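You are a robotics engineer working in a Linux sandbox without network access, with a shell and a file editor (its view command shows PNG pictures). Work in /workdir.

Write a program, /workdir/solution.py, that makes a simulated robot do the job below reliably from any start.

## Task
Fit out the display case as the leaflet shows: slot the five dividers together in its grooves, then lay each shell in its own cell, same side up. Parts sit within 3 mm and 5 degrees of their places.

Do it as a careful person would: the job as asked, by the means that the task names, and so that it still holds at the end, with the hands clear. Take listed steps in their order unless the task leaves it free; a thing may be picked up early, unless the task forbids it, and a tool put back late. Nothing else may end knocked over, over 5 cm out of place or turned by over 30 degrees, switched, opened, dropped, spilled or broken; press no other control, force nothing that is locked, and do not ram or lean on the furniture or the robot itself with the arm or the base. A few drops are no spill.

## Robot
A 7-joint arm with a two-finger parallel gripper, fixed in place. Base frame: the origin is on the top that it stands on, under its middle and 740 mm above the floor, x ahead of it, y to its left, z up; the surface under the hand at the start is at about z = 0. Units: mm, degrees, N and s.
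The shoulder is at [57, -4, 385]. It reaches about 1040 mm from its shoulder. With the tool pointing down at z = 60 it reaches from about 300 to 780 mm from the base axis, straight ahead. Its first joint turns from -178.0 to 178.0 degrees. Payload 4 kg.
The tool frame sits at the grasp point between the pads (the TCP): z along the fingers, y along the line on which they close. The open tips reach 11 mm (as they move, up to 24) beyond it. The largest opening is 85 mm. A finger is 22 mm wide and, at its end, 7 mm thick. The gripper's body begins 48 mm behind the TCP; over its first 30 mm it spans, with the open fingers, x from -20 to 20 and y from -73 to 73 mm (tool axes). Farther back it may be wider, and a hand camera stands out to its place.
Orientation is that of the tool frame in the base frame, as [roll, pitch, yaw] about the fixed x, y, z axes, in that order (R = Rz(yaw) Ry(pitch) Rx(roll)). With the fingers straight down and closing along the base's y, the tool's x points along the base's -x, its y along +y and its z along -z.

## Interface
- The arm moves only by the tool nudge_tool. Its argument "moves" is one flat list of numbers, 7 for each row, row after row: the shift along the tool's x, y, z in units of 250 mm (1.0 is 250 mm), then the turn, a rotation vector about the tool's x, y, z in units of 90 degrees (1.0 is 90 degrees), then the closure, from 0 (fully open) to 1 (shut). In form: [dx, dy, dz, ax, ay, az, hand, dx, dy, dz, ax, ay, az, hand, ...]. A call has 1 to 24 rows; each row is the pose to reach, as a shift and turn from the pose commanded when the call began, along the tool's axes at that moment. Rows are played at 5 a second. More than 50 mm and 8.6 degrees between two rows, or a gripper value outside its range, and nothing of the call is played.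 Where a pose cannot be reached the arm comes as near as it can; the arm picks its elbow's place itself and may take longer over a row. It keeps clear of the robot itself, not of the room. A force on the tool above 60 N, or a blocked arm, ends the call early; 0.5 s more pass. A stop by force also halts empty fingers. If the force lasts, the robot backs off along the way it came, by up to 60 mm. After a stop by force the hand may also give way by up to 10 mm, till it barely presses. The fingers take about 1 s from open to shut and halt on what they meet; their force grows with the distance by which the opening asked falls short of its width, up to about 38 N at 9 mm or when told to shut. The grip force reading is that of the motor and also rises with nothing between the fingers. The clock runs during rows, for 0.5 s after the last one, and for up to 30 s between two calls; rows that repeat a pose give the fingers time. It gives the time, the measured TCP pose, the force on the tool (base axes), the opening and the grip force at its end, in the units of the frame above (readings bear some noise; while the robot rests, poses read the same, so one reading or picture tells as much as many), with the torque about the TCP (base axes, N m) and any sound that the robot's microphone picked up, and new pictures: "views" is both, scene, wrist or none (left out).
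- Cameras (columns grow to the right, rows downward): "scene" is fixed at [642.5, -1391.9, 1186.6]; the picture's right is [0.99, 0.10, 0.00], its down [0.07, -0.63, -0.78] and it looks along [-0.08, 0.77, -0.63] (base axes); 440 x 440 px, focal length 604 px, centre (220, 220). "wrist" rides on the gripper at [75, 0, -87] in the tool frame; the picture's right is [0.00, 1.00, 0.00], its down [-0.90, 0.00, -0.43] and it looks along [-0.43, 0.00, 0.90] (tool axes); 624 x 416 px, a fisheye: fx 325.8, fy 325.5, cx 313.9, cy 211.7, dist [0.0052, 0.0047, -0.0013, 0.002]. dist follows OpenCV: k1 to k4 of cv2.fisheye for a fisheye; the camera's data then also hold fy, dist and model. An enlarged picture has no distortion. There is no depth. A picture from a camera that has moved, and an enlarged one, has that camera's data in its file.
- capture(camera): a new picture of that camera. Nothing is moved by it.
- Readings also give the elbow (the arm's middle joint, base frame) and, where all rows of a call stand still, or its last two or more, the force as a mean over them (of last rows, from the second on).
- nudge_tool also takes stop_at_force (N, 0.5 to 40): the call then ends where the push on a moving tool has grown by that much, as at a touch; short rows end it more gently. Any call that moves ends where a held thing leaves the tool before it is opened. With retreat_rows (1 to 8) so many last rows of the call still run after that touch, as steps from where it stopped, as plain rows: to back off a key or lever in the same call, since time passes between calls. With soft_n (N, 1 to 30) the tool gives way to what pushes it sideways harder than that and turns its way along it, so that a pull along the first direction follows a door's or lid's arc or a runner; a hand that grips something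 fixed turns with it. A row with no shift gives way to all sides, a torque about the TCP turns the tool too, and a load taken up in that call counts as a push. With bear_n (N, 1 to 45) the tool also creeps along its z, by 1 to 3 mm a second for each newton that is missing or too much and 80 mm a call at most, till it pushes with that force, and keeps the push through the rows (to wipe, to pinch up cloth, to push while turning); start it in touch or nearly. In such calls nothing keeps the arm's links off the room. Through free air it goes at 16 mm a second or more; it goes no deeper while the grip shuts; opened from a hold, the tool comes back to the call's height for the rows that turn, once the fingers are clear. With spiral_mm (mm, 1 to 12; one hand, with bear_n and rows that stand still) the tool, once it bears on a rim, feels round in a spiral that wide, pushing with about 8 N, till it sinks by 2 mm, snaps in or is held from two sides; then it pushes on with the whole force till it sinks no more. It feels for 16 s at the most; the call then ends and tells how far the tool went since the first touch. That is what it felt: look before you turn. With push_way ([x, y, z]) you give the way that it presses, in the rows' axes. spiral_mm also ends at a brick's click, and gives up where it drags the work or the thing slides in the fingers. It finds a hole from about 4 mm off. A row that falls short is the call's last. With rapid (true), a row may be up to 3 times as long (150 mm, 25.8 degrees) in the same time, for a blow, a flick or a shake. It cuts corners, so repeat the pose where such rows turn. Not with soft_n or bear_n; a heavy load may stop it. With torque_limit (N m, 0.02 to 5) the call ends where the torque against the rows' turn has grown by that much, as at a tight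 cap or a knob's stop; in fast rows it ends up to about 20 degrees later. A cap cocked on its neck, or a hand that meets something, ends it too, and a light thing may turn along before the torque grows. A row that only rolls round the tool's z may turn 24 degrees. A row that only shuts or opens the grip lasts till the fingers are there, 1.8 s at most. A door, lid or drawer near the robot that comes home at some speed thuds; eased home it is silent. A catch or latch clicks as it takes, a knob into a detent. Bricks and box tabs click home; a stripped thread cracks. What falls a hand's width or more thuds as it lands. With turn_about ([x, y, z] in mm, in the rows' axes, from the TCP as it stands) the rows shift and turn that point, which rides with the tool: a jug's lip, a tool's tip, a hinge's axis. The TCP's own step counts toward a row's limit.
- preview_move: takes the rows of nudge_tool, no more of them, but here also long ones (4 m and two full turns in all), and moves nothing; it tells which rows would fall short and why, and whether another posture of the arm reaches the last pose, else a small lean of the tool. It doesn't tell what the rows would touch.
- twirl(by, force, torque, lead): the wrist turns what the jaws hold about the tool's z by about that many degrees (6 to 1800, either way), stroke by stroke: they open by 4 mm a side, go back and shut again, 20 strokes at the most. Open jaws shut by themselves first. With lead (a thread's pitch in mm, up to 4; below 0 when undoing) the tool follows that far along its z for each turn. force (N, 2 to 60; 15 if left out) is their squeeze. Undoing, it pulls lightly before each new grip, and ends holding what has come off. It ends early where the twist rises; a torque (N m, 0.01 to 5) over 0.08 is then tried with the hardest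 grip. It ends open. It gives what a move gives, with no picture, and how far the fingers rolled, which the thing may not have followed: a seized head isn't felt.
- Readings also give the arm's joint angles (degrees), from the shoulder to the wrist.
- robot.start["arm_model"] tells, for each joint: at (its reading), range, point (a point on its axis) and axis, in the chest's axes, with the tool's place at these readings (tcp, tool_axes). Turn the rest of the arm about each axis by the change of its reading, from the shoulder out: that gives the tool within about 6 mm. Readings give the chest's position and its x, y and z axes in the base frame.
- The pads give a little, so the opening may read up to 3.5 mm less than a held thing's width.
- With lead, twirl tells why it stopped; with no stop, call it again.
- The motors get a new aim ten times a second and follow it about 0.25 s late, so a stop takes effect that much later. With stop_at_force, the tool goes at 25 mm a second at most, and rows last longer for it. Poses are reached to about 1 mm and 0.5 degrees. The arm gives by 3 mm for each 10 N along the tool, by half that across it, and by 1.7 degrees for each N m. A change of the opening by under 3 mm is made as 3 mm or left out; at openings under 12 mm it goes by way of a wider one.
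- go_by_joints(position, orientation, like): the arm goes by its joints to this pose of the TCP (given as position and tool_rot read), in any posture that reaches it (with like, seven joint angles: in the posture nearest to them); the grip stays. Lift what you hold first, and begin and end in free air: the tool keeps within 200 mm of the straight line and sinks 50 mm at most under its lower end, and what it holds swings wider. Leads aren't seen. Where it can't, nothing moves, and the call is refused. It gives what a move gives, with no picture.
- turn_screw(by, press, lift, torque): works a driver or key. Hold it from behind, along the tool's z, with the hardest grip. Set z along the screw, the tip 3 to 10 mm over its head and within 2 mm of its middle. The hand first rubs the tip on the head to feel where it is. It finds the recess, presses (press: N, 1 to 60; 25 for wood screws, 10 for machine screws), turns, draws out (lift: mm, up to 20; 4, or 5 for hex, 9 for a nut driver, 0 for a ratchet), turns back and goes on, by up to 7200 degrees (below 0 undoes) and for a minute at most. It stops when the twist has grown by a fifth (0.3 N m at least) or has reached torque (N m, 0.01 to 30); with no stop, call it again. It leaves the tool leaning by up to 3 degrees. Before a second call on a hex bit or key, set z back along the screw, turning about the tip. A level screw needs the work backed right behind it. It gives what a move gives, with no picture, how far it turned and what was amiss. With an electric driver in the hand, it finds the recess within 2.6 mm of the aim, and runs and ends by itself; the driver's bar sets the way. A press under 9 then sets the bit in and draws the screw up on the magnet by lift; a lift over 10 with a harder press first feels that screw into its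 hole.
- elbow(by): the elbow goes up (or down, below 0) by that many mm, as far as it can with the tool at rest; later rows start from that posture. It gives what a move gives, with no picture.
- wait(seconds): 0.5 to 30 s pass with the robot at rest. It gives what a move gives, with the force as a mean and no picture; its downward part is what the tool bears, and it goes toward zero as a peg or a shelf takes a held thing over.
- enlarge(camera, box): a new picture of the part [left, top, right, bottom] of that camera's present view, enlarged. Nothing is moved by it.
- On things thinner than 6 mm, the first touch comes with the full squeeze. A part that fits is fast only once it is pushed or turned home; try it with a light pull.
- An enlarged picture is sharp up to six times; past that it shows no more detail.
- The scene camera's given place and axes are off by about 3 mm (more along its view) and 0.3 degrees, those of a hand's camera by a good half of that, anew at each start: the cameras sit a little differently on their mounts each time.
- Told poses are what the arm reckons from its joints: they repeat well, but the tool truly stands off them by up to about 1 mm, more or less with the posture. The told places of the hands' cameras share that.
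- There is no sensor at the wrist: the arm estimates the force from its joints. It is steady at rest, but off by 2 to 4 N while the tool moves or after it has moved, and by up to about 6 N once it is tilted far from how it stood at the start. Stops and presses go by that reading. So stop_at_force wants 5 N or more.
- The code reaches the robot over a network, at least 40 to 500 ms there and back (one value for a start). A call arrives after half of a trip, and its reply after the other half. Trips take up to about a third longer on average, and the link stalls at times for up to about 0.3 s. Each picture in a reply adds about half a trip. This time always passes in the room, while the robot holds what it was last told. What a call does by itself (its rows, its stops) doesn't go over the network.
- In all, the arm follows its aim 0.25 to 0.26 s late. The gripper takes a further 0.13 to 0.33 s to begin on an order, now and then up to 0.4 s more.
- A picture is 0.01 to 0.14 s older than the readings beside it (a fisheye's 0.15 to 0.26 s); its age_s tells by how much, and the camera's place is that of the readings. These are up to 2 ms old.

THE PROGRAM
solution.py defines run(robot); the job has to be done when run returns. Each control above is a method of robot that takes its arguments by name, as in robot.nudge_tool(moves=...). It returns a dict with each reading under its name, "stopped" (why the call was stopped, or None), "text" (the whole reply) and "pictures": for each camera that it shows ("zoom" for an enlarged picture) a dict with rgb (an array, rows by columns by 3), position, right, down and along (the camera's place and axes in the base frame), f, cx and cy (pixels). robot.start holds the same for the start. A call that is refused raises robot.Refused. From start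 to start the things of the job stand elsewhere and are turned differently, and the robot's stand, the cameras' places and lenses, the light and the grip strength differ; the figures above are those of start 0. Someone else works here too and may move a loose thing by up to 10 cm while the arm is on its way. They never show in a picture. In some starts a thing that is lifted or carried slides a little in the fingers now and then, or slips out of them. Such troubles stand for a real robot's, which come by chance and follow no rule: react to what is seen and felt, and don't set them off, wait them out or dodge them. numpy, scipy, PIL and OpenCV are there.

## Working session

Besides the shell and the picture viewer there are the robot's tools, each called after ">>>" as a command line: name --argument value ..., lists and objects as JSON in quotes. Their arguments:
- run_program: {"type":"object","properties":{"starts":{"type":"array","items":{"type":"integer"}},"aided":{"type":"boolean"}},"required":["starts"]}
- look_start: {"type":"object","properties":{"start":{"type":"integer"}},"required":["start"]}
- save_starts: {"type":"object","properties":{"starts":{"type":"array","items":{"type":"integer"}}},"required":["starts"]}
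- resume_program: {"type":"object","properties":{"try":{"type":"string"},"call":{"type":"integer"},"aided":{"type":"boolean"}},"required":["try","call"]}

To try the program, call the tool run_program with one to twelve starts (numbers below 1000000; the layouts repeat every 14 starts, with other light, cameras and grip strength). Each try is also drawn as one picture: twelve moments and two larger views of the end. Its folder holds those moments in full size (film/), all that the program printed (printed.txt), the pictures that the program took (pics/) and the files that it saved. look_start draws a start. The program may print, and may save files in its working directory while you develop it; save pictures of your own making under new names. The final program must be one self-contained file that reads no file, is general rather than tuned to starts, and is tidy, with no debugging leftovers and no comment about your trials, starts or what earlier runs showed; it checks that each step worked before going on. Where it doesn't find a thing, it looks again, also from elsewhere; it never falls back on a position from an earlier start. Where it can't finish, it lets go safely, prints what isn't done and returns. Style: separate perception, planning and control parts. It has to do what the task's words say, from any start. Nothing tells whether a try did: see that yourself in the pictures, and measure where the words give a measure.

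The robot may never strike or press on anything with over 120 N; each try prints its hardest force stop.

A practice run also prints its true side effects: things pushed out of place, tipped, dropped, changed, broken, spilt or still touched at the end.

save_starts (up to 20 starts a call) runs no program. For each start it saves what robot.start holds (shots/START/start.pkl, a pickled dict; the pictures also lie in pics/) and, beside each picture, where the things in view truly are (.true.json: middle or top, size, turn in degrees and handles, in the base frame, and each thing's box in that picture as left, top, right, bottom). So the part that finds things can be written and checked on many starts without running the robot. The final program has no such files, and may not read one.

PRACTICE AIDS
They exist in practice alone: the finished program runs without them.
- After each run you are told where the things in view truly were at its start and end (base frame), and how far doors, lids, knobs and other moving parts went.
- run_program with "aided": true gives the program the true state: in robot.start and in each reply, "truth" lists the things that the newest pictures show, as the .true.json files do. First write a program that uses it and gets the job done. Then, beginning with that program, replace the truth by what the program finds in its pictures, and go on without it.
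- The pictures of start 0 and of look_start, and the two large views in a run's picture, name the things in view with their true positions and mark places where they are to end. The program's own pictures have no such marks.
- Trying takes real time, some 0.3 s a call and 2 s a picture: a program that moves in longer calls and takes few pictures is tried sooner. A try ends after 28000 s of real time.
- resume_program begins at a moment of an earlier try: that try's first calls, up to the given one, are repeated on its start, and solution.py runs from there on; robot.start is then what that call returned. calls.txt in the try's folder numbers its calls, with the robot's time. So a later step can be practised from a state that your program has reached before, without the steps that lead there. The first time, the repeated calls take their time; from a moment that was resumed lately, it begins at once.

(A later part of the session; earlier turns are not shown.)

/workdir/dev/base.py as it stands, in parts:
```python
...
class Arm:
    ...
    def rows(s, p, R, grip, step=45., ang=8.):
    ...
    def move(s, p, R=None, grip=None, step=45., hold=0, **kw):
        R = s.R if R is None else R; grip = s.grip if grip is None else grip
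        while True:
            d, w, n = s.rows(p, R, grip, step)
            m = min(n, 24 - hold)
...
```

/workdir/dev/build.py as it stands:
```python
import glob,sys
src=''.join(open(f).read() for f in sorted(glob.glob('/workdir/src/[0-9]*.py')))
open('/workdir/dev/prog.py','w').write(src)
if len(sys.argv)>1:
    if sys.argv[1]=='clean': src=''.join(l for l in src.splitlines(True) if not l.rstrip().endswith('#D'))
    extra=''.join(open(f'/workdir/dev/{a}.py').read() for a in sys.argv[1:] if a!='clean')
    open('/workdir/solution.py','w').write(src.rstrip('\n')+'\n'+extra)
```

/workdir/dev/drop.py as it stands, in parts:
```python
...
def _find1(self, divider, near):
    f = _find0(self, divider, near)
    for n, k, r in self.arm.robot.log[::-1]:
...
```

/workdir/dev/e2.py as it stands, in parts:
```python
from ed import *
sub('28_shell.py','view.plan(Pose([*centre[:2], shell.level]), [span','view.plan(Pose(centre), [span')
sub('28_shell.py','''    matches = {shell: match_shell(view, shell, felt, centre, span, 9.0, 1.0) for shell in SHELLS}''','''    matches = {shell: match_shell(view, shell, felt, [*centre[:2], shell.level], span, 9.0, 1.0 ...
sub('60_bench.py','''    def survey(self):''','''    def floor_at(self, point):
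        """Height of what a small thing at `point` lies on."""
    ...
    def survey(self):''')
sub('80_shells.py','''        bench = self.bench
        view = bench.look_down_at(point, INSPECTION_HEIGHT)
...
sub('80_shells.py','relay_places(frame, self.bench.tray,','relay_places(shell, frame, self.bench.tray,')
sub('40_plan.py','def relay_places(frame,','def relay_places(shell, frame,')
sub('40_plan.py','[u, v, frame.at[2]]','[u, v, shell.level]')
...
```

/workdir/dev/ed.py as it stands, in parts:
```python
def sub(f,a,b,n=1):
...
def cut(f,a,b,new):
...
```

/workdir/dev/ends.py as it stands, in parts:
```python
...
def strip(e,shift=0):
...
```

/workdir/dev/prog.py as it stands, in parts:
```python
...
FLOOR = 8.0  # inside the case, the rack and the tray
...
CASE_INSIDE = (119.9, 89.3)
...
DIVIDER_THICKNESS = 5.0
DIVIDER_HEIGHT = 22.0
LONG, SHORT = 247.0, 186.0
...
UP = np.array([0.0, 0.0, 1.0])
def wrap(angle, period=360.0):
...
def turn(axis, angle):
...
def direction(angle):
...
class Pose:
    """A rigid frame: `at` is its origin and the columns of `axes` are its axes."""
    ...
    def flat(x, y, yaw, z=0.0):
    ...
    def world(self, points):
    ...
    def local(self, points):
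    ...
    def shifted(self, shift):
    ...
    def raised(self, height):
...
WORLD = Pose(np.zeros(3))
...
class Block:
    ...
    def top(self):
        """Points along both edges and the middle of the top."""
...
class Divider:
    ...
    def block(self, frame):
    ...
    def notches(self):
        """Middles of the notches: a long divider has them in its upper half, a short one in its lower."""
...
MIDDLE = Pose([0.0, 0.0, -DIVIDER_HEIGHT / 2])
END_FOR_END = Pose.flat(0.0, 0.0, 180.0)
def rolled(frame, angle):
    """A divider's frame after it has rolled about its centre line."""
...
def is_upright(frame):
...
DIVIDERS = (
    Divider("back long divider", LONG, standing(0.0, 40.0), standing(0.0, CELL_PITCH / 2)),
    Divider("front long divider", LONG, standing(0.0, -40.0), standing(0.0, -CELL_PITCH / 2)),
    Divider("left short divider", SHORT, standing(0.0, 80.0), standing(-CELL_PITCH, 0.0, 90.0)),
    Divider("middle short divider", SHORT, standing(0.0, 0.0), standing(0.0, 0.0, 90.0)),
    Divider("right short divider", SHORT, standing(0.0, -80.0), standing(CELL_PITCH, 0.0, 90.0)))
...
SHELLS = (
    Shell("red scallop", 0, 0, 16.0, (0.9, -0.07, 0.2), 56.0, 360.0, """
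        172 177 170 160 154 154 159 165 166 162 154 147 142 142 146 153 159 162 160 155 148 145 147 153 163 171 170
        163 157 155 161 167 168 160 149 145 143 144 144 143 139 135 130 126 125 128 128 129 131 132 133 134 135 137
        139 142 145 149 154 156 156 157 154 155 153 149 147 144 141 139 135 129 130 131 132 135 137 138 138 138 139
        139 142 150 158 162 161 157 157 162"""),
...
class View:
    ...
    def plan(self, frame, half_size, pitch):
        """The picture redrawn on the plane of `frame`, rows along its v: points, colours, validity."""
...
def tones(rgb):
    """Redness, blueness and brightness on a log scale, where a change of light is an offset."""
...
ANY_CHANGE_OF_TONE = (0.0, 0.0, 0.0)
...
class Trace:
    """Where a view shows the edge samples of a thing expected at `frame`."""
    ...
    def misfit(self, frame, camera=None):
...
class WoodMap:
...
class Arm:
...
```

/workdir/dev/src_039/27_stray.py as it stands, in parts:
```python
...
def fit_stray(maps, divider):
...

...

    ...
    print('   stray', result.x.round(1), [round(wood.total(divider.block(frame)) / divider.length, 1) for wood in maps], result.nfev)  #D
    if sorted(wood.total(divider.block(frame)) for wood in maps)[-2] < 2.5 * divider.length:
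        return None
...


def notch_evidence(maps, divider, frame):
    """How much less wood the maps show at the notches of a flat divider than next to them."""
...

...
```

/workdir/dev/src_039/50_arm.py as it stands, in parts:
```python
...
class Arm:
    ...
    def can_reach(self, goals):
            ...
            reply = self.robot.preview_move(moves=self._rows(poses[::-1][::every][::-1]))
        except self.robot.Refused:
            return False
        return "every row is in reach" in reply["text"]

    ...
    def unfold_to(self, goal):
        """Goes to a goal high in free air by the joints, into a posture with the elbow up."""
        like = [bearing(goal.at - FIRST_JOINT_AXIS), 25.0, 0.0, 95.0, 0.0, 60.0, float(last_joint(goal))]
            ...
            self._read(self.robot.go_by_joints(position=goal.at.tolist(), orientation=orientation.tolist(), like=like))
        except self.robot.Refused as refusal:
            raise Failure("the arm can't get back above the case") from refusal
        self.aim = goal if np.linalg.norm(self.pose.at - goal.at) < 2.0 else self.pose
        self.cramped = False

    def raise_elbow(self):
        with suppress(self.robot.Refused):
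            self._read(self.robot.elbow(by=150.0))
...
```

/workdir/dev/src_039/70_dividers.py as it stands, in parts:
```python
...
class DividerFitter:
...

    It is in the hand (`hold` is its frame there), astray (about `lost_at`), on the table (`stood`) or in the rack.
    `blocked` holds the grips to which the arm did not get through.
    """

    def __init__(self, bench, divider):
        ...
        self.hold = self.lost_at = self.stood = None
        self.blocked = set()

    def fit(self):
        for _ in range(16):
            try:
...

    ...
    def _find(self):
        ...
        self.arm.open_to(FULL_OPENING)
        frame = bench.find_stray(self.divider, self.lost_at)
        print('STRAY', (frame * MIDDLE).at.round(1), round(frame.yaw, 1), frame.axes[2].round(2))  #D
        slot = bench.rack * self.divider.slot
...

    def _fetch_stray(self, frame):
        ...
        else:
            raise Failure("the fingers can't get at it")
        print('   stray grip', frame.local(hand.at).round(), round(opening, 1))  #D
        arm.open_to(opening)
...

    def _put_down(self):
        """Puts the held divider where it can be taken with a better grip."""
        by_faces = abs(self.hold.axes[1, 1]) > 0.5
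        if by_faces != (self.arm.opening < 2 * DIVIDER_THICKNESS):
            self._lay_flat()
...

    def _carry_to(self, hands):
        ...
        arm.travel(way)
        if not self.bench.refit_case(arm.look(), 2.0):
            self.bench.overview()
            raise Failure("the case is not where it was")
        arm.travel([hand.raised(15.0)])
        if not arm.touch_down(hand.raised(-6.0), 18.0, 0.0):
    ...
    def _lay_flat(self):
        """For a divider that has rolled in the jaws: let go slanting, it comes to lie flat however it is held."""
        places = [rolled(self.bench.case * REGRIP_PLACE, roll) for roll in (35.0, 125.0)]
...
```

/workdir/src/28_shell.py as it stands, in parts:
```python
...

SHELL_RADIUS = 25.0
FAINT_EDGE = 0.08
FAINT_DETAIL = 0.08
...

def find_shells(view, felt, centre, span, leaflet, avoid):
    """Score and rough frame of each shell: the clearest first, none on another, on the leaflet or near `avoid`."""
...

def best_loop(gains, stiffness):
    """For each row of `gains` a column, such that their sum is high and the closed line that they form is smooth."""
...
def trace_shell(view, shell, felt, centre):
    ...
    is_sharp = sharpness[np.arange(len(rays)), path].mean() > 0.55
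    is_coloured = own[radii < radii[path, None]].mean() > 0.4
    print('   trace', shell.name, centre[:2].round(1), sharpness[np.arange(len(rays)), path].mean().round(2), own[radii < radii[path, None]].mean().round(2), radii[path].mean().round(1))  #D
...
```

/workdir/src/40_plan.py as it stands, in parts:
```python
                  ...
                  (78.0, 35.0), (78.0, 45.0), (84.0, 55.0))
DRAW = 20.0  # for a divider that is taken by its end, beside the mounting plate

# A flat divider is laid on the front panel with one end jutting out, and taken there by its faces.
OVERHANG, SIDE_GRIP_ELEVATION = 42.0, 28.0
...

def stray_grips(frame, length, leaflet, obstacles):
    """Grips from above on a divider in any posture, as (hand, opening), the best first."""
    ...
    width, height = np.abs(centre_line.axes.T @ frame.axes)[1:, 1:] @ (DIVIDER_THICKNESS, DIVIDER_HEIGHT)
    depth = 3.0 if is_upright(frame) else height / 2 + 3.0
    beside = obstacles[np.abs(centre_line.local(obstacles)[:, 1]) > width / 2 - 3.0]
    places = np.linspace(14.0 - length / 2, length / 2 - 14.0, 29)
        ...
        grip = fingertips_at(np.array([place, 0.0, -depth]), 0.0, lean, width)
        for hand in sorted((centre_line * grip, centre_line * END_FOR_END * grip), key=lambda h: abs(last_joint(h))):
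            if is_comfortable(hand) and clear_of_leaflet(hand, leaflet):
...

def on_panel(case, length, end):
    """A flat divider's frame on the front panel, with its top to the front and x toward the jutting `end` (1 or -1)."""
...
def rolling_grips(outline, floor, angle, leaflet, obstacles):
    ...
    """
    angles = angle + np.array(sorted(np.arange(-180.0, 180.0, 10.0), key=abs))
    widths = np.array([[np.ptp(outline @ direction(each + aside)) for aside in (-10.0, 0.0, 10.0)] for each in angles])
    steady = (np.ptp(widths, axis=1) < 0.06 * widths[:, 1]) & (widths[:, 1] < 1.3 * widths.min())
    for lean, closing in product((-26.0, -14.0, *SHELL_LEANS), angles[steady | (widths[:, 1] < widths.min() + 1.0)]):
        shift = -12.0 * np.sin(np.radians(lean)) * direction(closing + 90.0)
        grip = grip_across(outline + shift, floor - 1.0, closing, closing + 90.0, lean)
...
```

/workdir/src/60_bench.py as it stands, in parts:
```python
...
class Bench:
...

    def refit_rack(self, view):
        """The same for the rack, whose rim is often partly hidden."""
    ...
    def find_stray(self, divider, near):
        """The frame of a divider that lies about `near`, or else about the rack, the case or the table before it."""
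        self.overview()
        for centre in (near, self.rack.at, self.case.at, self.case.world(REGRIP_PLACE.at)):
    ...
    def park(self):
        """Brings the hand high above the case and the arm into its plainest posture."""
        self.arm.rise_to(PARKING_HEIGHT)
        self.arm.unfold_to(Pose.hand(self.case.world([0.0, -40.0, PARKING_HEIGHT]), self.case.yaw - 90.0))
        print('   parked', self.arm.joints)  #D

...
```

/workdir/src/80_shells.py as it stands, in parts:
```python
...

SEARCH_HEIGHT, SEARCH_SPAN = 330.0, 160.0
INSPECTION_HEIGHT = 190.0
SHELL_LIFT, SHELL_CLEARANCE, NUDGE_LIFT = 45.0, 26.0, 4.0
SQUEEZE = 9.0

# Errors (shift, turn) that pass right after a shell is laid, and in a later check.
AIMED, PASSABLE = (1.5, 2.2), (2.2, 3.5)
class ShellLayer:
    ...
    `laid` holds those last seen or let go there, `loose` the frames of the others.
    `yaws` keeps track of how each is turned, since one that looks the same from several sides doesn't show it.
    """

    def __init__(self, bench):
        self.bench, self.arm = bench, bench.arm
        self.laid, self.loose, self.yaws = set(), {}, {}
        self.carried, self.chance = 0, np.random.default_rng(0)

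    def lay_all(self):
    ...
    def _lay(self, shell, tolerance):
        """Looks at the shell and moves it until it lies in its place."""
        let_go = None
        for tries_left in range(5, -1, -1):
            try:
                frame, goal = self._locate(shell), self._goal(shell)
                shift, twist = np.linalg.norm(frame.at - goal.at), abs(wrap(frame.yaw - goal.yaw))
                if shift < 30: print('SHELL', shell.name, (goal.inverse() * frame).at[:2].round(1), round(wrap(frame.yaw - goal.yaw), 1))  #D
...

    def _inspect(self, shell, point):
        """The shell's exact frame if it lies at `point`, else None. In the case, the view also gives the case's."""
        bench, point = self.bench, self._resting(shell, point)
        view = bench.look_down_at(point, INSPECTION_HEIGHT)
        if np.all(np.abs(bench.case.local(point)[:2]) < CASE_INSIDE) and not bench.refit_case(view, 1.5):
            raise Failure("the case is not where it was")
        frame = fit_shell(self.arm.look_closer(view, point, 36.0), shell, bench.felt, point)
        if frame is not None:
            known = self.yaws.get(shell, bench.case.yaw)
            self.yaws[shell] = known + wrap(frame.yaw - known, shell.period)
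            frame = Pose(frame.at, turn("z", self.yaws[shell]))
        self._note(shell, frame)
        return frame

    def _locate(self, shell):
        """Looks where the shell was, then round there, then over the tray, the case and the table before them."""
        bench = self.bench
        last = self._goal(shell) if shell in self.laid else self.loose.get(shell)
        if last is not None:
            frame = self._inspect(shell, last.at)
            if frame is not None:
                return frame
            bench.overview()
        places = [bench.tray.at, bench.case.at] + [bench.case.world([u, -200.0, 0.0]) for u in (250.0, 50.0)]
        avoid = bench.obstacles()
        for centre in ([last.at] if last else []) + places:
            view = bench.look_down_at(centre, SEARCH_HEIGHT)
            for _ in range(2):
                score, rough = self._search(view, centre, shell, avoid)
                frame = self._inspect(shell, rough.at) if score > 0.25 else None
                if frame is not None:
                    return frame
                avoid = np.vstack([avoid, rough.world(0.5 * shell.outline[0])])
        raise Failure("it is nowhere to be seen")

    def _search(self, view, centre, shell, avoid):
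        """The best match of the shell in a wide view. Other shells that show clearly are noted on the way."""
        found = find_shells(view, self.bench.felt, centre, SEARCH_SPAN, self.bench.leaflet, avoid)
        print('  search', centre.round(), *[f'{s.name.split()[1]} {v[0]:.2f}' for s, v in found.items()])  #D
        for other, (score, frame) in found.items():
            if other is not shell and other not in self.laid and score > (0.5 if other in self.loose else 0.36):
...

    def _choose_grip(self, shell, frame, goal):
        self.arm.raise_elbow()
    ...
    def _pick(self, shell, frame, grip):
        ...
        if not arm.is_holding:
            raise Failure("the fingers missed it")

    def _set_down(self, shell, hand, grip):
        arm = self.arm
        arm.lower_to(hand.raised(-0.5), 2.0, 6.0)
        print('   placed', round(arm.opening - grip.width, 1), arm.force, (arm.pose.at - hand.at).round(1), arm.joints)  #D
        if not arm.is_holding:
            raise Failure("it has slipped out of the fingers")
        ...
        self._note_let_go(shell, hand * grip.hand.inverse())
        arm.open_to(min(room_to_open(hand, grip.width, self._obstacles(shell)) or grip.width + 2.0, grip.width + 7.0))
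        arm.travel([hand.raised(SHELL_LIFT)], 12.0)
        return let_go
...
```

```bash
cd /workdir/dev; cat > e3.py <<'E'
from ed import *
cut('28_shell.py','def find_shells','def best_loop','''def find_shells(view, shells, felt, centre, leaflet, avoid):
    """Score and rough frame of each shell: the clearest first, none on another, on the leaflet or near `avoid`."""
    matches = {shell: match_shell(view, shell, felt, [*centre[:2], shell.level], SEARCH_SPAN, 9.0, 1.0)
               for shell in shells}
    places = matches[shells[0]][0]
    free = (leaflet.local(places)[..., 1] < 0.0) & (cKDTree(avoid[:, :2]).query(places[..., :2])[0] > 8.0)
    found = {}
    while matches:
        bests = {shell: best_match(points, scores * free, yaws) for shell, (points, scores, yaws) in matches.items()}
        shell = max(bests, key=lambda each: bests[each][0])
        found[shell] = bests[shell]
        free &= np.linalg.norm((places - found[shell][1].at)[..., :2], axis=-1) > 17.0
        del matches[shell]
    return found


def outline_trace(view, shell, frame, reach):
    points, normals = shell.outline
    samples = np.hstack([points, normals, np.tile([*ANY_CHANGE_OF_TONE, 0.3], (len(points), 1))])
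    return Trace(view, frame, samples, reach)


def outline_support(view, shell, frame):
    """The share of the shell's outline that the view shows; blur may make it look a little larger or smaller."""
    trace = outline_trace(view, shell, frame, 0.8)
    errors = trace.misfit(frame)
    blur = np.median(errors).clip(-2.0, 2.0) if len(errors) else 0.0
    return np.sum(np.abs(errors - blur) < 2.0) / max(len(trace.sought), 1)


def fit_shell(view, shell, felt, centre):
    """The shell's frame from an enlarged picture; None if its outline isn't there as in the leaflet."""
    score, frame = best_match(*match_shell(view, shell, felt, centre, 9.0, 3.0, 0.4))
    values = np.zeros(3)
    for reach in (1.2, 0.8, 0.8):
        trace = outline_trace(view, shell, frame * Pose.flat(*values), reach)
        values = solve(lambda v: trace.misfit(frame * Pose.flat(*v)), [1.0, 1.0, 15.0], values)
    frame = frame * Pose.flat(*values)
    print('   fit', shell.name, frame.at[:2].round(1), round(frame.yaw, 1), round(score, 2), round(outline_support(view, shell, frame), 2))  #D
    return frame if score > 0.25 and outline_support(view, shell, frame) > 0.68 else None


def markings(view, shell, frame):
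    """The shell's top in its own frame: its fine shading, and the direction of its ribs as a doubled angle."""
    def blurred(picture, size):
        return cv2.GaussianBlur(picture, (0, 0), size / MARKING_PITCH)

    light = tones(view.plan(frame.raised(0.3 * shell.height), [SHELL_RADIUS] * 2, MARKING_PITCH)[1])[..., 2]
    shading = blurred(light, 0.4) - blurred(light, 1.6)
    along_v, along_u = np.gradient(blurred(light, 0.35) - blurred(light, 2.0))
    uu, vv, uv = (blurred(part, 0.7) for part in (along_u ** 2, along_v ** 2, along_u * along_v))
    ribs = np.dstack([uu - vv, 2 * uv]) / (uu + vv + 1e-5)[..., None]
    return (shading / np.sqrt(blurred(shading ** 2, 2.5) + 1.5e-4))[..., None], ribs


def is_same_side_up(portrait, view, shell, frame):
    """Compares the shell's middle with `portrait`, its markings as they were seen before."""
    size = len(portrait[0])
    corners = np.round(0.7 * shell.outline[0][:, :2] / MARKING_PITCH + size // 2).astype(np.int32)
    middle = cv2.fillPoly(np.zeros((size, size), np.uint8), [corners], 1)[4:-4, 4:-4]
    turns = np.add.outer(np.arange(0.0, 360.0, shell.period), (-3.0, 0.0, 3.0)).ravel()
    scores = [[cv2.matchTemplate(now, before[4:-4, 4:-4], cv2.TM_CCORR_NORMED, mask=middle).max()
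               for now, before in zip(markings(view, shell, frame * Pose.flat(0.0, 0.0, yaw)), portrait)]
              for yaw in turns]
    support = outline_support(view, shell, frame)
    print('   side', shell.name, np.max(scores, axis=0).round(2), round(support, 2))  #D
    return support > 0.76 and np.max(scores, axis=0).sum() + support > 1.78


''')
sub('28_shell.py','SHELL_RADIUS = 25.0\n','SHELL_RADIUS, SEARCH_SPAN = 25.0, 160.0\nMARKING_PITCH = 0.35\n')
sub('28_shell.py','.mean() > 0.4','.mean() > 0.25')
sub('40_plan.py','''    angles = angle + np.array(sorted(np.arange(-180.0, 180.0, 10.0), key=abs))
    widths = np.array([[np.ptp(outline @ direction(each + aside)) for aside in (-10.0, 0.0, 10.0)] for each in angles])
    steady = (np.ptp(widths, axis=1) < 0.06 * widths[:, 1]) & (widths[:, 1] < 1.3 * widths.min())
    for lean, closing in product((-26.0, -14.0, *SHELL_LEANS), angles[steady | (widths[:, 1] < widths.min() + 1.0)]):
''','''    angles = angle + np.array(sorted(np.arange(-180.0, 180.0, 10.0), key=abs))
    widths = np.array([[np.ptp(outline @ direction(each + aside)) for aside in (-10.0, 10.0)] for each in angles])
    steady = angles[np.ptp(widths, axis=1) < 0.08 * widths.mean(axis=1)]
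    for lean, closing in product((-26.0, -14.0, *SHELL_LEANS), steady):
''')
sub('60_bench.py','''        self.arm.rise_to(PARKING_HEIGHT)
        self.arm.unfold_to(Pose.hand(self.case.world([0.0, -40.0, PARKING_HEIGHT]), self.case.yaw - 90.0))
''','''        arm, hand = self.arm, Pose.hand(self.case.world([0.0, -40.0, PARKING_HEIGHT]), self.case.yaw - 90.0)
        arm.rise_to(PARKING_HEIGHT)
        if not arm.unfold_to(hand):
            arm.line(Pose.hand(hand.at, arm.aim.heading))
            if not arm.unfold_to(hand):
                raise Failure("the arm can't get back above the case")
''')
sub('50_arm.py','''into a posture with the elbow up."""''','''into a posture with the elbow up; False if there is no way."""''')
sub('50_arm.py','''        except self.robot.Refused as refusal:
            raise Failure("the arm can't get back above the case") from refusal
''','''        except self.robot.Refused:
            return False
''')
sub('50_arm.py','''        self.cramped = False

    def raise_elbow''','''        self.cramped = False
        return True

    def raise_elbow''')
f='80_shells.py'
sub(f,'SEARCH_HEIGHT, SEARCH_SPAN = 330.0, 160.0\nINSPECTION_HEIGHT = 190.0\n','SEARCH_HEIGHT, INSPECTION_HEIGHT = 330.0, 190.0\n')
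sub(f,'SQUEEZE = 9.0\n','SQUEEZE = 9.0\nMOST_ROLLS = 40\n')
sub(f,'''doesn't show it.
    """
''','''doesn't show it.
    `fallen` holds those that may lie on a wrong side, `portraits` how each looked at first.
    """
''')
sub(f,'''        self.carried, self.chance = 0, np.random.default_rng(0)
''','''        self.fallen, self.portraits = set(), {}
        self.in_hand, self.carried, self.rolls = False, 0, 0
''')
sub(f,'''                frame, goal = self._locate(shell), self._goal(shell)
''','''                frame = self._turn_back(shell) if shell in self.fallen else self._locate(shell, self._inspect)
                goal = self._goal(shell)
''')
sub(f,'''                let_go = None
                self._start_afresh()
''','''                if self.in_hand:
                    self.fallen.add(shell)
                let_go, self.in_hand = None, False
                self._start_afresh()
''')
cut(f,'    def _inspect(','    def _choose_grip(','''    def _inspect(self, shell, point):
        """The shell's exact frame if it lies at `point`, else None. In the case, the view also gives the case's."""
        bench, point = self.bench, self._resting(shell, point)
        view = bench.look_down_at(point, INSPECTION_HEIGHT)
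        if np.all(np.abs(bench.case.local(point)[:2]) < CASE_INSIDE) and not bench.refit_case(view, 1.5):
            raise Failure("the case is not where it was")
        view = self.arm.look_closer(view, point, 36.0)
        frame = fit_shell(view, shell, bench.felt, point)
        if frame is not None and self._lies_right(shell, view, frame):
            known = self.yaws.get(shell, bench.case.yaw)
            self.yaws[shell] = known + wrap(frame.yaw - known, shell.period)
            frame = Pose(frame.at, turn("z", self.yaws[shell]))
        else:
            frame = None
        self._note(shell, frame)
        return frame

    def _lies_right(self, shell, view, frame):
        portrait = self.portraits.setdefault(shell, markings(view, shell, frame))
        return shell not in self.fallen or is_same_side_up(portrait, view, shell, frame)

    def _trace(self, shell, point):
        """The outline of a fallen shell if it lies about `point`, on whatever side; else None."""
        view, point = self.bench.look_down_at(point, INSPECTION_HEIGHT), self._resting(shell, point)
        outline = trace_shell(self.arm.look_closer(view, point, 50.0), shell, self.bench.felt, point)
        is_another = outline is not None and cKDTree(self._others(shell)[:, :2]).query(outline.mean(0)[:2])[0] < 8.0
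        return None if is_another else outline

    def _others(self, shell):
        """Points on the middles of the other shells."""
        frames = {**self.loose, **{other: self._goal(other) for other in self.laid}}
        return np.vstack([np.zeros(3)] + [frame.world(0.5 * other.outline[0])
                                          for other, frame in frames.items() if other is not shell])

    def _locate(self, shell, examine):
        """Looks where the shell was, then round there, then over the tray, the case and the table before them."""
        bench = self.bench
        last = self._goal(shell) if shell in self.laid else self.loose.get(shell)
        if last is not None:
            found = examine(shell, last.at)
            if found is not None:
                return found
            bench.overview()
        places = [bench.tray.at, bench.case.at] + [bench.case.world([u, -200.0, 0.0]) for u in (250.0, 50.0)]
        avoid = bench.obstacles()
        for centre in ([last.at] if last else []) + places:
            view = bench.look_down_at(centre, SEARCH_HEIGHT)
            for _ in range(2):
                rough = self._search(view, centre, shell, avoid)
                if rough is None:
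                    break
                found = examine(shell, rough.at)
                if found is not None:
                    return found
                avoid = np.vstack([avoid, rough.world(0.5 * shell.outline[0])])
        self.fallen.add(shell)
        raise Failure("it is nowhere to be seen")

    def _search(self, view, centre, shell, avoid):
        """The best match of the shell in a wide view, or None. Other shells that show clearly are noted on the way."""
        sought, least = SHELLS, 0.25
        if shell in self.fallen:
            sought, least, avoid = [shell], 0.12, np.vstack([avoid, self._others(shell)])
        found = find_shells(view, sought, self.bench.felt, centre, self.bench.leaflet, avoid)
        print('  search', centre.round(), *[f'{s.name.split()[1]} {v[0]:.2f}' for s, v in found.items()])  #D
        for other, (score, frame) in found.items():
            if other is not shell and other not in self.laid and score > (0.5 if other in self.loose else 0.36):
                self._note(other, frame)
        score, frame = found[shell]
        return frame if score > least else None

    def _turn_back(self, shell):
        """Rolls a fallen shell, in ever new directions, until it lies the same side up as before; gives its frame."""
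        while self.rolls < MOST_ROLLS:
            outline = self._locate(shell, self._trace)
            frame = self._inspect(shell, outline.mean(axis=0))
            if frame is not None:
                self.fallen.remove(shell)
                return frame
            self.rolls += 1
            self._note(shell, Pose(outline.mean(axis=0)))
            self._roll(shell, outline, GOLDEN_ANGLE * self.rolls)
        raise Failure("it won't come to lie the right side up")

    def _roll(self, shell, outline, angle):
        """Takes the shell leaning back, and lays it down before the case leaning forward."""
        arm, bench = self.arm, self.bench
        arm.raise_elbow()
        grips = rolling_grips(outline, bench.floor_at(outline.mean(0)), angle, bench.leaflet, self._obstacles(shell))
        grip = next((each for each in grips if arm.can_reach([each.hand.raised(SHELL_LIFT), each.hand])), None)
        if grip is None:
            raise Failure("no grip is in reach")
        print('   roll grip', round(grip.hand.heading), round(np.degrees(np.arcsin(grip.hand.axes[2, 0]))), round(grip.width, 1))  #D
        self._pick(shell, WORLD, grip)
        arm.travel([arm.aim.raised(SHELL_LIFT)], 12.0)
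        bench.go_to_hub(bench.case.yaw - 45.0)
        hand = next((each for each in rolled_hands(bench.case, grip.width)
                     if is_comfortable(each) and arm.can_reach([each.raised(CLEAR_HEIGHT), each])), None)
        if hand is None:
            raise Failure("there is no room to roll it")
        arm.travel([hand.raised(CLEAR_HEIGHT), hand.raised(30.0)])
        arm.touch_down(hand, 25.0, 0.0)
        print('   rolled', round(hand.heading - bench.case.yaw), (arm.pose.at - hand.at).round(1), arm.opening, arm.force, arm.joints)  #D
        self._note(shell, hand)
        self._release(arm.opening + 14.0)
        arm.travel([hand.raised(CLEAR_HEIGHT)], 20.0)
        bench.go_to_hub(bench.case.yaw - 90.0)

''')
sub(f,'''            raise Failure("the fingers missed it")
''','''            raise Failure("the fingers missed it")
        self.in_hand = True

    def _release(self, opening):
        self.arm.open_to(opening)
        self.in_hand = False
''')
sub(f,'''        arm.open_to(min(room_to_open(hand, grip.width, self._obstacles(shell)) or grip.width + 2.0, grip.width + 7.0))
''','''        self._release(min(room_to_open(hand, grip.width, self._obstacles(shell)) or grip.width + 2.0, grip.width + 7.0))
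''')
sub(f,'        self._note(shell, hand)\n','        self._note(shell, Pose(hand.at))\n')
sub(f,'MOST_ROLLS = 40\n','MOST_ROLLS, GOLDEN_ANGLE = 40, 137.5\n')
E
python3 e3.py; python3 build.py; cat > q11.py <<'E'
from rl import *
import io,contextlib,time
S={s.name:s for s in SHELLS}
data=pickle.load(open('sides.pkl','rb')); t0=time.time(); n=0
for name,tilt,P,Q,tag in data:
    sh=S[name]; o=io.StringIO()
    with contextlib.redirect_stdout(o): ok=is_same_side_up(markings(P[0],sh,P[1]),Q[0],sh,Q[1])
    n+=1
    if ok!=(tilt<=0): print(tilt,tag,o.getvalue().strip())
print(n,time.time()-t0)
E
python3 q11.py
```

```text
39.0 41:0:999 side orange whelk [0.47 0.51] 0.84
39.0 41:2:1093 side orange whelk [0.48 0.52] 0.88
0.0 41:2:1669 side black periwinkle [0.34 0.38] 0.81
182 10.986507415771484
```

```bash
cd /workdir/dev; cat > e4.py <<'E'
from ed import *
sub('80_shells.py','''        while self.rolls < MOST_ROLLS:
''','''        while True:
''')
sub('80_shells.py','''            self.rolls += 1
            self._note(shell, Pose(outline.mean(axis=0)))
            self._roll(shell, outline, GOLDEN_ANGLE * self.rolls)
        raise Failure("it won't come to lie the right side up")
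''','''            self._note(shell, Pose(outline.mean(axis=0)))
            if self.rolls == MOST_ROLLS:
                raise Failure("it won't come to lie the right side up")
            self.rolls += 1
            self._roll(shell, outline, GOLDEN_ANGLE * self.rolls)
''')
cut('27_stray.py','    if sorted(wood.total(divider.block(frame))','def notch_evidence','''    return frame if sorted(wood.total(divider.block(frame)) for wood in maps)[-2] >= 2.5 * divider.length else None


def match_notches(maps, divider, frame):
    """A flat divider's frame, turned and shifted to agree with its notches, and whether they showed clearly."""
    sides = [[side * Pose([shift, 0.0, 0.0]) for shift in range(-24, 25)] for side in (frame, rolled(frame, 180.0))]
    evidence = np.array([[notch_evidence(maps, divider, each) for each in side] for side in sides])
    side, shift = np.unravel_index(evidence.argmax(), evidence.shape)
    print('   notches', evidence.max(1).round(), shift - 24)  #D
    return sides[side][shift], evidence.max() > 1.5 * evidence[1 - side].max() + 20.0


''')
sub('60_bench.py','''        """The frame of a divider that lies about `near`, or else about the rack, the case or the table before it."""
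''','''        """Looks about `near`, then about the rack, the case and the table before it.

        Gives the divider's frame, and whether it is certain which of its edges is the top.
        """
''')
sub('60_bench.py','''                return frame
        raise Failure("it is nowhere''','''                return (frame, True) if is_upright(frame) else match_notches(maps, divider, frame)
        raise Failure("it is nowhere''')
f='70_dividers.py'
sub(f,'''    `blocked` holds the grips to which the arm did not get through.
''','''    `blocked` holds the grips to which the arm did not get through. `top_known` is False while its notches are unseen.
''')
sub(f,'''        self.blocked = set()
''','''        self.blocked, self.top_known = set(), True
''')
sub(f,'''        frame = bench.find_stray(self.divider, self.lost_at)
''','''        frame, certain = bench.find_stray(self.divider, self.lost_at)
        self.top_known = certain or frame.at[2] < FLOOR
''')
sub(f,'''        if by_faces != (self.arm.opening < 2 * DIVIDER_THICKNESS):''','''        if by_faces != (self.arm.opening < 2 * DIVIDER_THICKNESS) or not self.top_known:''')
sub(f,'''"""For a divider that has rolled in the jaws: let go slanting, it comes to lie flat however it is held."""''','''"""Let go slanting, a divider comes to lie flat on the table however it is held, and shows its notches."""''')
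sub(f,'''            raise Failure("the fingers can't get at it")
''','''            return self._drag_clear(frame)
''')
sub(f,'''    def _put_down(self):''','''    def _drag_clear(self, frame):
        """Draws the divider away from what it lies against, under the shut fingertips."""
        arm, bench, length = self.arm, self.bench, self.divider.length
        shift = DRAG * free_side(frame, length, bench.obstacles())
        for hand in islice(pressing_hands(frame, length, shift, bench.leaflet, bench.obstacles()), 40):
            way = way_down(hand, frame, length, 0.0)
            if arm.can_reach(way + [hand.shifted(shift)]):
                break
        else:
            raise Failure("the fingers can't get at it")
        arm.open_to(0.0)
        arm.travel(way[:3])
        arm.lower_to(hand.raised(-8.0), 0.0, stride=4.0)
        print('   drag', frame.local(hand.at).round(), shift.round(), (arm.pose.at - hand.at).round(1), arm.force)  #D
        if abs(arm.pose.at[2] - hand.at[2]) < 7.0:
            arm.line(arm.aim.shifted(shift - UP), 5.0, stop_at_force=25.0)
            self.lost_at = frame.at + shift
        arm.travel([arm.aim.raised(ABOVE_CLIPS)], 10.0)

    def _put_down(self):''')
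sub(f,'for _ in range(16):','for _ in range(20):')
cut('40_plan.py','def stray_grips','    depth = 3.0','''def centre_line(frame):
    """A frame in the middle of a divider in any posture, with y level, and its width and height in that frame."""
    line = Pose((frame * MIDDLE).at, turn("ZY", [frame.yaw, -np.degrees(np.arcsin(frame.axes[2, 0]))]))
    return line, *np.abs(line.axes.T @ frame.axes)[1:, 1:] @ (DIVIDER_THICKNESS, DIVIDER_HEIGHT)


def stray_grips(frame, length, leaflet, obstacles):
    """Grips from above on a divider in any posture, as (hand, opening), the best first."""
    line, width, height = centre_line(frame)
''')
sub('40_plan.py','np.abs(centre_line.local(obstacles)','np.abs(line.local(obstacles)')
sub('40_plan.py','(centre_line * grip, centre_line * END_FOR_END * grip)','(line * grip, line * END_FOR_END * grip)')
sub('40_plan.py','def on_panel(','''def free_side(frame, length, obstacles):
    """The level direction, square to a divider, that leads away from the things that stand close beside it."""
    line, _, height = centre_line(frame)
    x, y, z = line.local(obstacles).T
    close = y[(np.abs(x) < length / 2) & (np.abs(y) < DRAG) & (z > -height / 2)]
    return line.axes[:, 1] * (-1.0 if close.sum() > 0.0 else 1.0)


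def pressing_hands(frame, length, shift, leaflet, obstacles):
    """Hands with their shut fingertips on a divider and with room to move by `shift`, nearest its middle first."""
    line, width, height = centre_line(frame)
    for place, heading in product(sorted(np.linspace(-0.4, 0.4, 17) * length, key=abs), (90.0, -90.0, 0.0, 180.0)):
        hand = fingertips_at(line.world([place, 0.0, height / 2]) + shift * width / (4 * DRAG), line.yaw + heading, 0, 0)
        if all(is_comfortable(each) and clear_of_leaflet(each, leaflet) and finger_clearance(each, 0.0, obstacles) > 2.0
               for each in (hand, hand.shifted(shift / 2), hand.shifted(shift))):
            yield hand


def on_panel(''')
sub('40_plan.py','''beside the mounting plate
''','''beside the mounting plate
DRAG = 35.0  # for a divider that lies too close to something for the fingers
''')
sub('80_shells.py','''        self._note(shell, Pose(hand.at))
''','''        self._note(shell, Pose(hand.at))
''')
E
python3 e4.py; sed -i 's/f = _find0(self, divider, near)/f, sure = _find0(self, divider, near)/; s/^    return f$/    return f, sure/' drop.py; python3 build.py; W=4000 ./drep.sh 39 574 575 578 583 | sed -E 's/.*(\| [0-9]+ DROP)/\1/' | cut -c1-700
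```

```text
== 574
| 139 DROP row 0 of 7 [436.3 -60.5 119.3] | 139 front: the arm stopped on its way | 158 stray [1.2 -2.1 -11. -0.5 -0.3 89.5] [17.5, 18.9, 18.6] | 158 notches [5. 400.] | 158 STRAY [381.1 -150.3 4. ] -47.0 [0.01 -1. -0.01] | 161 front: the fingers can't get at it | 180 stray [1.2 -0. -12.1 -0.5 0. -91.5] [16.8, 18.8, 18.7] | 180 notches [384. 12.] -1 | 180 STRAY [380.6 -149.8 2.9] -47.0 [-0. -1. -0.03] | 183 front: the fingers can't get at it | 202 stray [0.3 -0.2 -11.1 -0.6 -0. -87.9] [17.1, 19.4, 19.0] | 202 notches [395. 10.] | 202 STRAY [380.7 -150.2 3.9] -47.1 [0. -1. 0.04] | 205 front: the fingers can't get at it | 224 stray [0.3 -0.8 -12. -0.5 0. 94.3] [17.3, 19.1, 18.8] | 224 notches 

== 575
| 384 DROP row 10 of 25 [476.4 -64.4 121.4] | 384 middle: the arm stopped on its way | 403 stray [0.6 -0.5 11.7 0.7 8.4 85.7] [17.0, 19.6, 15.5] | 403 notches [305. 39.] | 403 STRAY [456.9 -64.3 26.6] -36.8 [-0.15 0.99 0.07] | 407 stray grip [-79. 18. -10.] 38.3 | 411 stray gripped 22.0 | 414 panel 1 0.0 | 427 side gripped 4.8 | 453 middle: the arm stopped on its way | 472 stray [2.4 3.6 17.6 0.3 0.7 90.8] [16.8, 22.8, 23.5] | 472 notches [55. 205.] | 472 STRAY [417.2 -126.2 32.6] -41.7 [-0.01 -1. 0.01] | 475 middle: the fingers can't get at it | 494 stray [-2.8 1.3 17.3 0.1 1.7 -90.2] [18.0, 22.4, 23.2] | 494 notches [204. 55.] | 494 STRAY [417.5 -126.1 32.3] -41.9 [-0.03 -1. -0. ] | 497 mi

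== 578
| 233 DROP row 10 of 22 [443.4 -36.1 120.7] | 233 left: the arm stopped on its way | 252 stray [1.5 0.4 8.7 -0.6 5.6 97.4] [16.1, 20.6, 18.7] | 252 notches [24. 292.] | 252 STRAY [451.2 -26.9 23.6] -59.1 [-0.1 -0.99 0.13] | 256 stray grip [-91. -20. -8.] 38.5 | 260 stray gripped 21.8 | 263 panel 1 0.0 | 280 side gripped 22.1 | 289 left: the case is not where it was | 298 left: the case is not where it was | 305 left: the arm stopped on its way | 325 stray [0.1 1. -12.5 0. 0. -91.5] [17.8, 18.9, 17.8] | 325 notches [329. 27.] | 325 STRAY [363.6 -162.3 2.5] -40.5 [-0. -1. -0.03] | 328 left: the fingers can't get at it | 347 stray [0.2 0.2 -10.3 -0.1 -0.3 -88.7] [18.2, 19.2, 18.4] | 347 notches

== 583
| 335 DROP row 10 of 27 [480.7 -60.4 121.2] | 335 middle: the arm stopped on its way | 356 middle: it is nowhere to be seen | 377 middle: it is nowhere to be seen | 398 middle: it is nowhere to be seen | 419 middle: it is nowhere to be seen | 440 middle: it is nowhere to be seen | 461 middle: it is nowhere to be seen | 491 stray [5.7 -3.2 13.6 0.5 -3.5 0.6] [1.3, 0.0, 0.8] | 491 middle: it is nowhere to be seen | 521 stray [6.2 -3.9 13.1 0.7 -2.5 2.1] [1.6, 0.0, 0.6] | 521 middle: it is nowhere to be seen | 542 middle: it is nowhere to be seen | 563 middle: it is nowhere to be seen | 584 middle: it is nowhere to be seen | 605 middle: it is nowhere to be seen | 626 middle: it is nowhere to be
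```

```bash
cd /workdir/dev; cat > res.py <<'E'

def _run(robot):
    bench = Bench(Arm(robot)); bench.survey()
    bench.go_to_hub(bench.case.yaw - 90.0, 260.0); v = bench.arm.look()
    for d in DIVIDERS:
        bench.racked.discard(d)
        f, s = fit_divider(v, bench.case * d.seat, d.length, 1.0); print('seat?', d.name, round(s, 2))
        if s > 0.6: bench.seated.add(d)
        else: break
    fit = DividerFitter(bench, d); fit.lost_at = bench.case.world([0, -100, 0])
    print('done', fit.fit()); bench.arm.rise_to(300)
E
python3 build.py harness res; sed -n '138,144p' ../runs/039_start574/calls.txt | cut -c1-120;  sed -n '453,458p' ../runs/039_start575/calls.txt | cut -c1-120
```

```text
138 178.6 s nudge_tool
139 181.0 s nudge_tool
140 181.1 s preview_move
141 184.3 s nudge_tool
142 185.2 s elbow
143 187.6 s nudge_tool
144 187.7 s preview_move
453 650.1 s nudge_tool
454 650.2 s preview_move
455 653.5 s nudge_tool
456 654.4 s elbow
457 656.8 s nudge_tool
458 657.0 s preview_move
```

>>> resume_program --try "039_start574" --call 141

```text
start 574: the program ran to its end; ended at 565 s after 286 calls; force stops 0; side effects: none; picture: runs/042_start574/film.png
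truly, at the start (base frame, mm): display case middle [472.0, -66.0, 20.0], turned -46.0 degrees; long divider middle [195.0, 161.0, 19.0], turned -42.0 degrees; long divider middle [249.0, 221.0, 19.0], turned -42.0 degrees; short divider middle [168.0, 131.0, 19.0], turned -42.0 degrees; short divider middle [222.0, 191.0, 19.0], turned -42.0 degrees; short divider middle [275.0, 250.0, 19.0], turned -42.0 degrees; scallop shell middle [697.0, -236.0, 16.0], turned 29.0 degrees; cockle shell middle [655.0, -369.0, 19.0], turned 44.0 degrees; mussel shell middle [696.0, -147.0, 16.0], turned 53.0 degrees; clam shell middle [654.0, -280.0, 16.0], turned 68.0 degrees; whelk shell middle [786.0, -238.0, 18.0], turned 27.0 degrees; snail shell middle [564.0, -279.0, 19.0], turned 20.0 degrees; turret shell middle [699.0, -325.0, 16.0], turned 55.0 degrees; periwinkle shell middle [741.0, -193.0, 18.0], turned 40.0 degrees; urchin shell middle [608.0, -235.0, 18.0], turned 31.0 degrees; tiger cowrie shell middle [743.0, -282.0, 18.0], turned 66.0 degrees
truly, at the end (base frame, mm): display case middle [472.0, -66.0, 20.0], turned -46.0 degrees; long divider middle [461.0, -76.0, 19.0], turned 134.0 degrees; long divider middle [505.0, -33.0, 19.0], turned -46.0 degrees; short divider middle [168.0, 131.0, 19.0], turned -42.0 degrees; short divider middle [222.0, 191.0, 19.0], turned -42.0 degrees; short divider middle [275.0, 250.0, 19.0], turned -42.0 degrees; scallop shell middle [697.0, -236.0, 16.0], turned 29.0 degrees; cockle shell middle [655.0, -369.0, 19.0], turned 44.0 degrees; mussel shell middle [696.0, -147.0, 16.0], turned 53.0 degrees; clam shell middle [654.0, -280.0, 16.0], turned 68.0 degrees; whelk shell middle [786.0, -238.0, 18.0], turned 27.0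 degrees; snail shell middle [564.0, -279.0, 19.0], turned 20.0 degrees; turret shell middle [699.0, -325.0, 16.0], turned 55.0 degrees; periwinkle shell middle [741.0, -193.0, 18.0], turned 40.0 degrees; urchin shell middle [608.0, -235.0, 18.0], turned 31.0 degrees; tiger cowrie shell middle [743.0, -282.0, 18.0], turned 66.0 degrees
[285 563s]    seated 0.99 [0.   0.46 0.1 ]
[285 563s] done True
```

>>> resume_program --try "039_start575" --call 456

```text
start 575: the program ran to its end; ended at 976 s after 224 calls; force stops 0; side effects: none; picture: runs/043_start575/film.png
truly, at the start (base frame, mm): display case middle [465.0, -75.0, 20.0], turned -41.0 degrees; long divider middle [213.0, 135.0, 19.0], turned -23.0 degrees; long divider middle [244.0, 208.0, 19.0], turned -23.0 degrees; short divider middle [198.0, 98.0, 19.0], turned -23.0 degrees; short divider middle [229.0, 171.0, 19.0], turned -23.0 degrees; short divider middle [260.0, 245.0, 19.0], turned -23.0 degrees; scallop shell middle [697.0, -236.0, 16.0], turned 29.0 degrees; cockle shell middle [655.0, -369.0, 19.0], turned 44.0 degrees; mussel shell middle [696.0, -147.0, 16.0], turned 53.0 degrees; clam shell middle [654.0, -280.0, 16.0], turned 68.0 degrees; whelk shell middle [786.0, -238.0, 18.0], turned 27.0 degrees; snail shell middle [564.0, -279.0, 19.0], turned 20.0 degrees; turret shell middle [699.0, -325.0, 16.0], turned 55.0 degrees; periwinkle shell middle [741.0, -193.0, 18.0], turned 40.0 degrees; urchin shell middle [608.0, -235.0, 18.0], turned 31.0 degrees; tiger cowrie shell middle [743.0, -282.0, 18.0], turned 66.0 degrees
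truly, at the end (base frame, mm): display case middle [465.0, -75.0, 20.0], turned -41.0 degrees; long divider middle [456.0, -87.0, 19.0], turned -41.0 degrees; long divider middle [496.0, -41.0, 19.0], turned 139.0 degrees; short divider middle [197.0, 97.0, 19.0], turned -23.0 degrees; short divider middle [476.0, -64.0, 19.0], turned 49.0 degrees; short divider middle [430.0, -24.0, 19.0], turned -131.0 degrees; scallop shell middle [697.0, -236.0, 16.0], turned 29.0 degrees; cockle shell middle [655.0, -369.0, 19.0], turned 44.0 degrees; mussel shell middle [696.0, -147.0, 16.0], turned 53.0 degrees; clam shell middle [654.0, -280.0, 16.0], turned 68.0 degrees; whelk shell middle [786.0, -238.0, 18.0], turned 27.0 degrees; snail shell middle [564.0, -279.0, 19.0], turned 20.0 degrees; turret shell middle [699.0, -325.0, 16.0], turned 55.0 degrees; periwinkle shell middle [741.0, -193.0, 18.0], turned 40.0 degrees; urchin shell middle [608.0, -235.0, 18.0], turned 31.0 degrees; tiger cowrie shell middle [743.0, -282.0, 18.0], turned 66.0 degrees
[223 974s]    seated 1.0 [0.   0.47 0.19]
[223 974s] done True
```

```bash
cd /workdir/dev; for d in 042_start574 043_start575; do echo == $d; grep -E "STRAY|drag|divider: |notches|stray grip|done" ../runs/$d/out.txt | cut -c1-130; done
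```

```text
== 042_start574
[39 228s]    notches [391.   7.] 0
[39 228s] STRAY [ 380.7 -150.     4. ] -47.0 [ 0.   -1.    0.01]
[48 246s]    drag [-25. -28. -16.] [-26. -24.   0.] [-0.8  0.5 -2.8] [1.6 1.1 0.6]
[72 278s]    notches [  9. 445.] 0
[72 278s] STRAY [ 375.9 -152.5    3.1] -47.0 [-0.   -1.    0.04]
[81 296s]    drag [ -0. -28. -15.] [-26. -24.  -0.] [-0.5  0.  -2.2] [-0.2 -0.2  1.6]
[105 326s]    notches [  8. 408.] 1
[105 326s] STRAY [ 367.3 -161.4    2.8] -46.9 [-0.01 -1.    0.07]
[109 331s]    stray grip [-16. -18. -10.] 27.3
[114 343s]    stray gripped 0.0 [0.8 0.9 1.3] [0.3 0.2 8.4]
[116 345s] front long divider: the fingers missed it
[135 363s]    notches [  8. 401.] -1
[135 363s] STRAY [ 335.3 -119.6    3.6] -46.6 [-0.01 -1.   -0.  ]
[139 368s]    stray grip [-103.  -21.  -11.] 38.0
[143 378s]    stray gripped 22.1 [0.  0.  3.3] [-0.5 -0.2  0.8]
[158 398s] front long divider: the case is not where it was
[168 410s] front long divider: the case is not where it was
[178 423s] front long divider: the case is not where it was
[188 436s] front long divider: the case is not where it was
[198 448s] front long divider: the case is not where it was
[208 462s] front long divider: the case is not where it was
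[218 475s] front long divider: the case is not where it was
[228 489s] front long divider: the case is not where it was
[285 563s] done True
== 043_start575
[39 700s]    notches [202.  55.] 1
[39 700s] STRAY [ 417.5 -125.8   34.2] -42.0 [-0.   -1.   -0.09]
[48 719s]    drag [ -0. -29.  -8.] [23. 26.  0.] [ 0.6 -0.  -5.2] [-0.8  1.4  6.3]
[72 751s]    notches [ 68. 294.] 0
[72 751s] STRAY [ 424.4 -120.    25.1] -39.8 [-0.14 -0.99  0.02]
[81 770s]    drag [-31. -27.  -5.] [22. 27.  0.] [-0.6 -0.3 -1.2] [0.4 0.  1.9]
[104 796s]    notches [ 62. 322.] 1
[104 796s] STRAY [ 429.7 -114.2   25.8] -44.2 [-0.14 -0.99 -0.02]
[108 801s]    stray grip [-40. -21. -11.] 32.1
[112 811s]    stray gripped 22.0 [-0.6 -0.5  1. ] [ 0.1  0.3 -0.8]
[134 846s] middle short divider: the arm stopped on its way
[153 870s]    notches [ 88. 289.] -1
[153 870s] STRAY [ 511.9 -193.7   29.1] -49.2 [ 0.15  0.99 -0.02]
[157 875s]    stray grip [ 45.  19. -11.] 38.1
[161 886s]    stray gripped 22.0 [-1.6  1.9  0.4] [ 0.2  0.  -0. ]
[223 974s] done True
```

```bash
cd /workdir/dev; cat > e5.py <<'E'
from ed import *
f='70_dividers.py'
sub(f,'''            arm.line(arm.aim.shifted(shift - UP), 5.0, stop_at_force=25.0)
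''','''            arm.line(arm.aim.raised(-3.0))
            arm.line(arm.aim.shifted(shift), 5.0, stop_at_force=25.0)
''')
sub(f,'''        if not self.bench.refit_case(arm.look(), 2.0):
            self.bench.overview()
            raise Failure("the case is not where it was")
''','''        if not self.bench.case_has_stayed():
            raise Failure("the case is not where it was")
''')
sub('60_bench.py','''    def refit_rack(''','''    def case_has_stayed(self):
        """Checks the case from where the hand is; if it doesn't show well from there, from above."""
        before, hand = self.case, self.arm.aim
        if self.refit_case(self.arm.look(), 2.0):
            return True
        self.overview()
        self.arm.travel([hand.raised(TURNING_HEIGHT - hand.at[2]), hand])
        return np.max(misalignment(self.case, before, LONG)) < 4.0

    def refit_rack(''')
E
python3 e5.py; cat > sdrop.py <<'E'

import zlib
_rng = None; _armed = [None]; _todo = set()
_pick0 = ShellLayer._pick
def _pick1(self, shell, frame, grip):
    _pick0(self, shell, frame, grip)
    if shell in _todo:
        _todo.discard(shell); _armed[0] = [1, _rng.random() ** 2, shell.name]
ShellLayer._pick = _pick1
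_follow0 = Arm.follow
def _follow1(self, poses, **o):
    if _armed[0] is not None:
        if _armed[0][0] > 0:
            _armed[0][0] -= 1
            return _follow0(self, poses, **o)
        r = int(_armed[0][1] * (len(poses) - 1)); name = _armed[0][2]; _armed[0] = None
        if r > 18: _follow0(self, poses[:r - 10]); poses = poses[r - 10:]; r = 10
        part = (poses + [poses[-1]] * 4)[:r + 3]; rows = np.array(self._rows(part)).reshape(-1, 7); rows[r:, 6] = max(0.0, self.closure - 0.25)
        self.robot.nudge_tool(moves=rows.ravel().tolist(), views="none"); self.aim = part[-1]
        _follow0(self, [self.aim] * 3); print('DROP', name, 'row', r, 'of', len(poses), self.pose.at)
        return False
    return _follow0(self, poses, **o)
Arm.follow = _follow1
_insp0 = ShellLayer._inspect
def _insp1(self, shell, point):
    was = shell in self.fallen; f = _insp0(self, shell, point)
    if was:
        t = [t for n, k, r in self.arm.robot.log[-3:] if isinstance(r, dict) for t in r.get('truth', []) if shell.name.split()[1] in t['name']]
        print('SIDE', shell.name, *self._resting(shell, point), f is not None); print('TRUE', t[0]['tilt'] if t else -1)
    return f
ShellLayer._inspect = _insp1
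_run1 = _run
def _run(robot):
    global _rng
    _rng = np.random.default_rng(zlib.crc32(robot.start['pictures']['scene']['rgb'].tobytes()))
    _todo.update([SHELLS[_rng.choice([0, 1, 2, 3, 8, 9])], SHELLS[_rng.choice([4, 5, 6, 7, 10, 11])]])
    _run1(robot)
E
python3 build.py harness res
```

```text
(no output)
```

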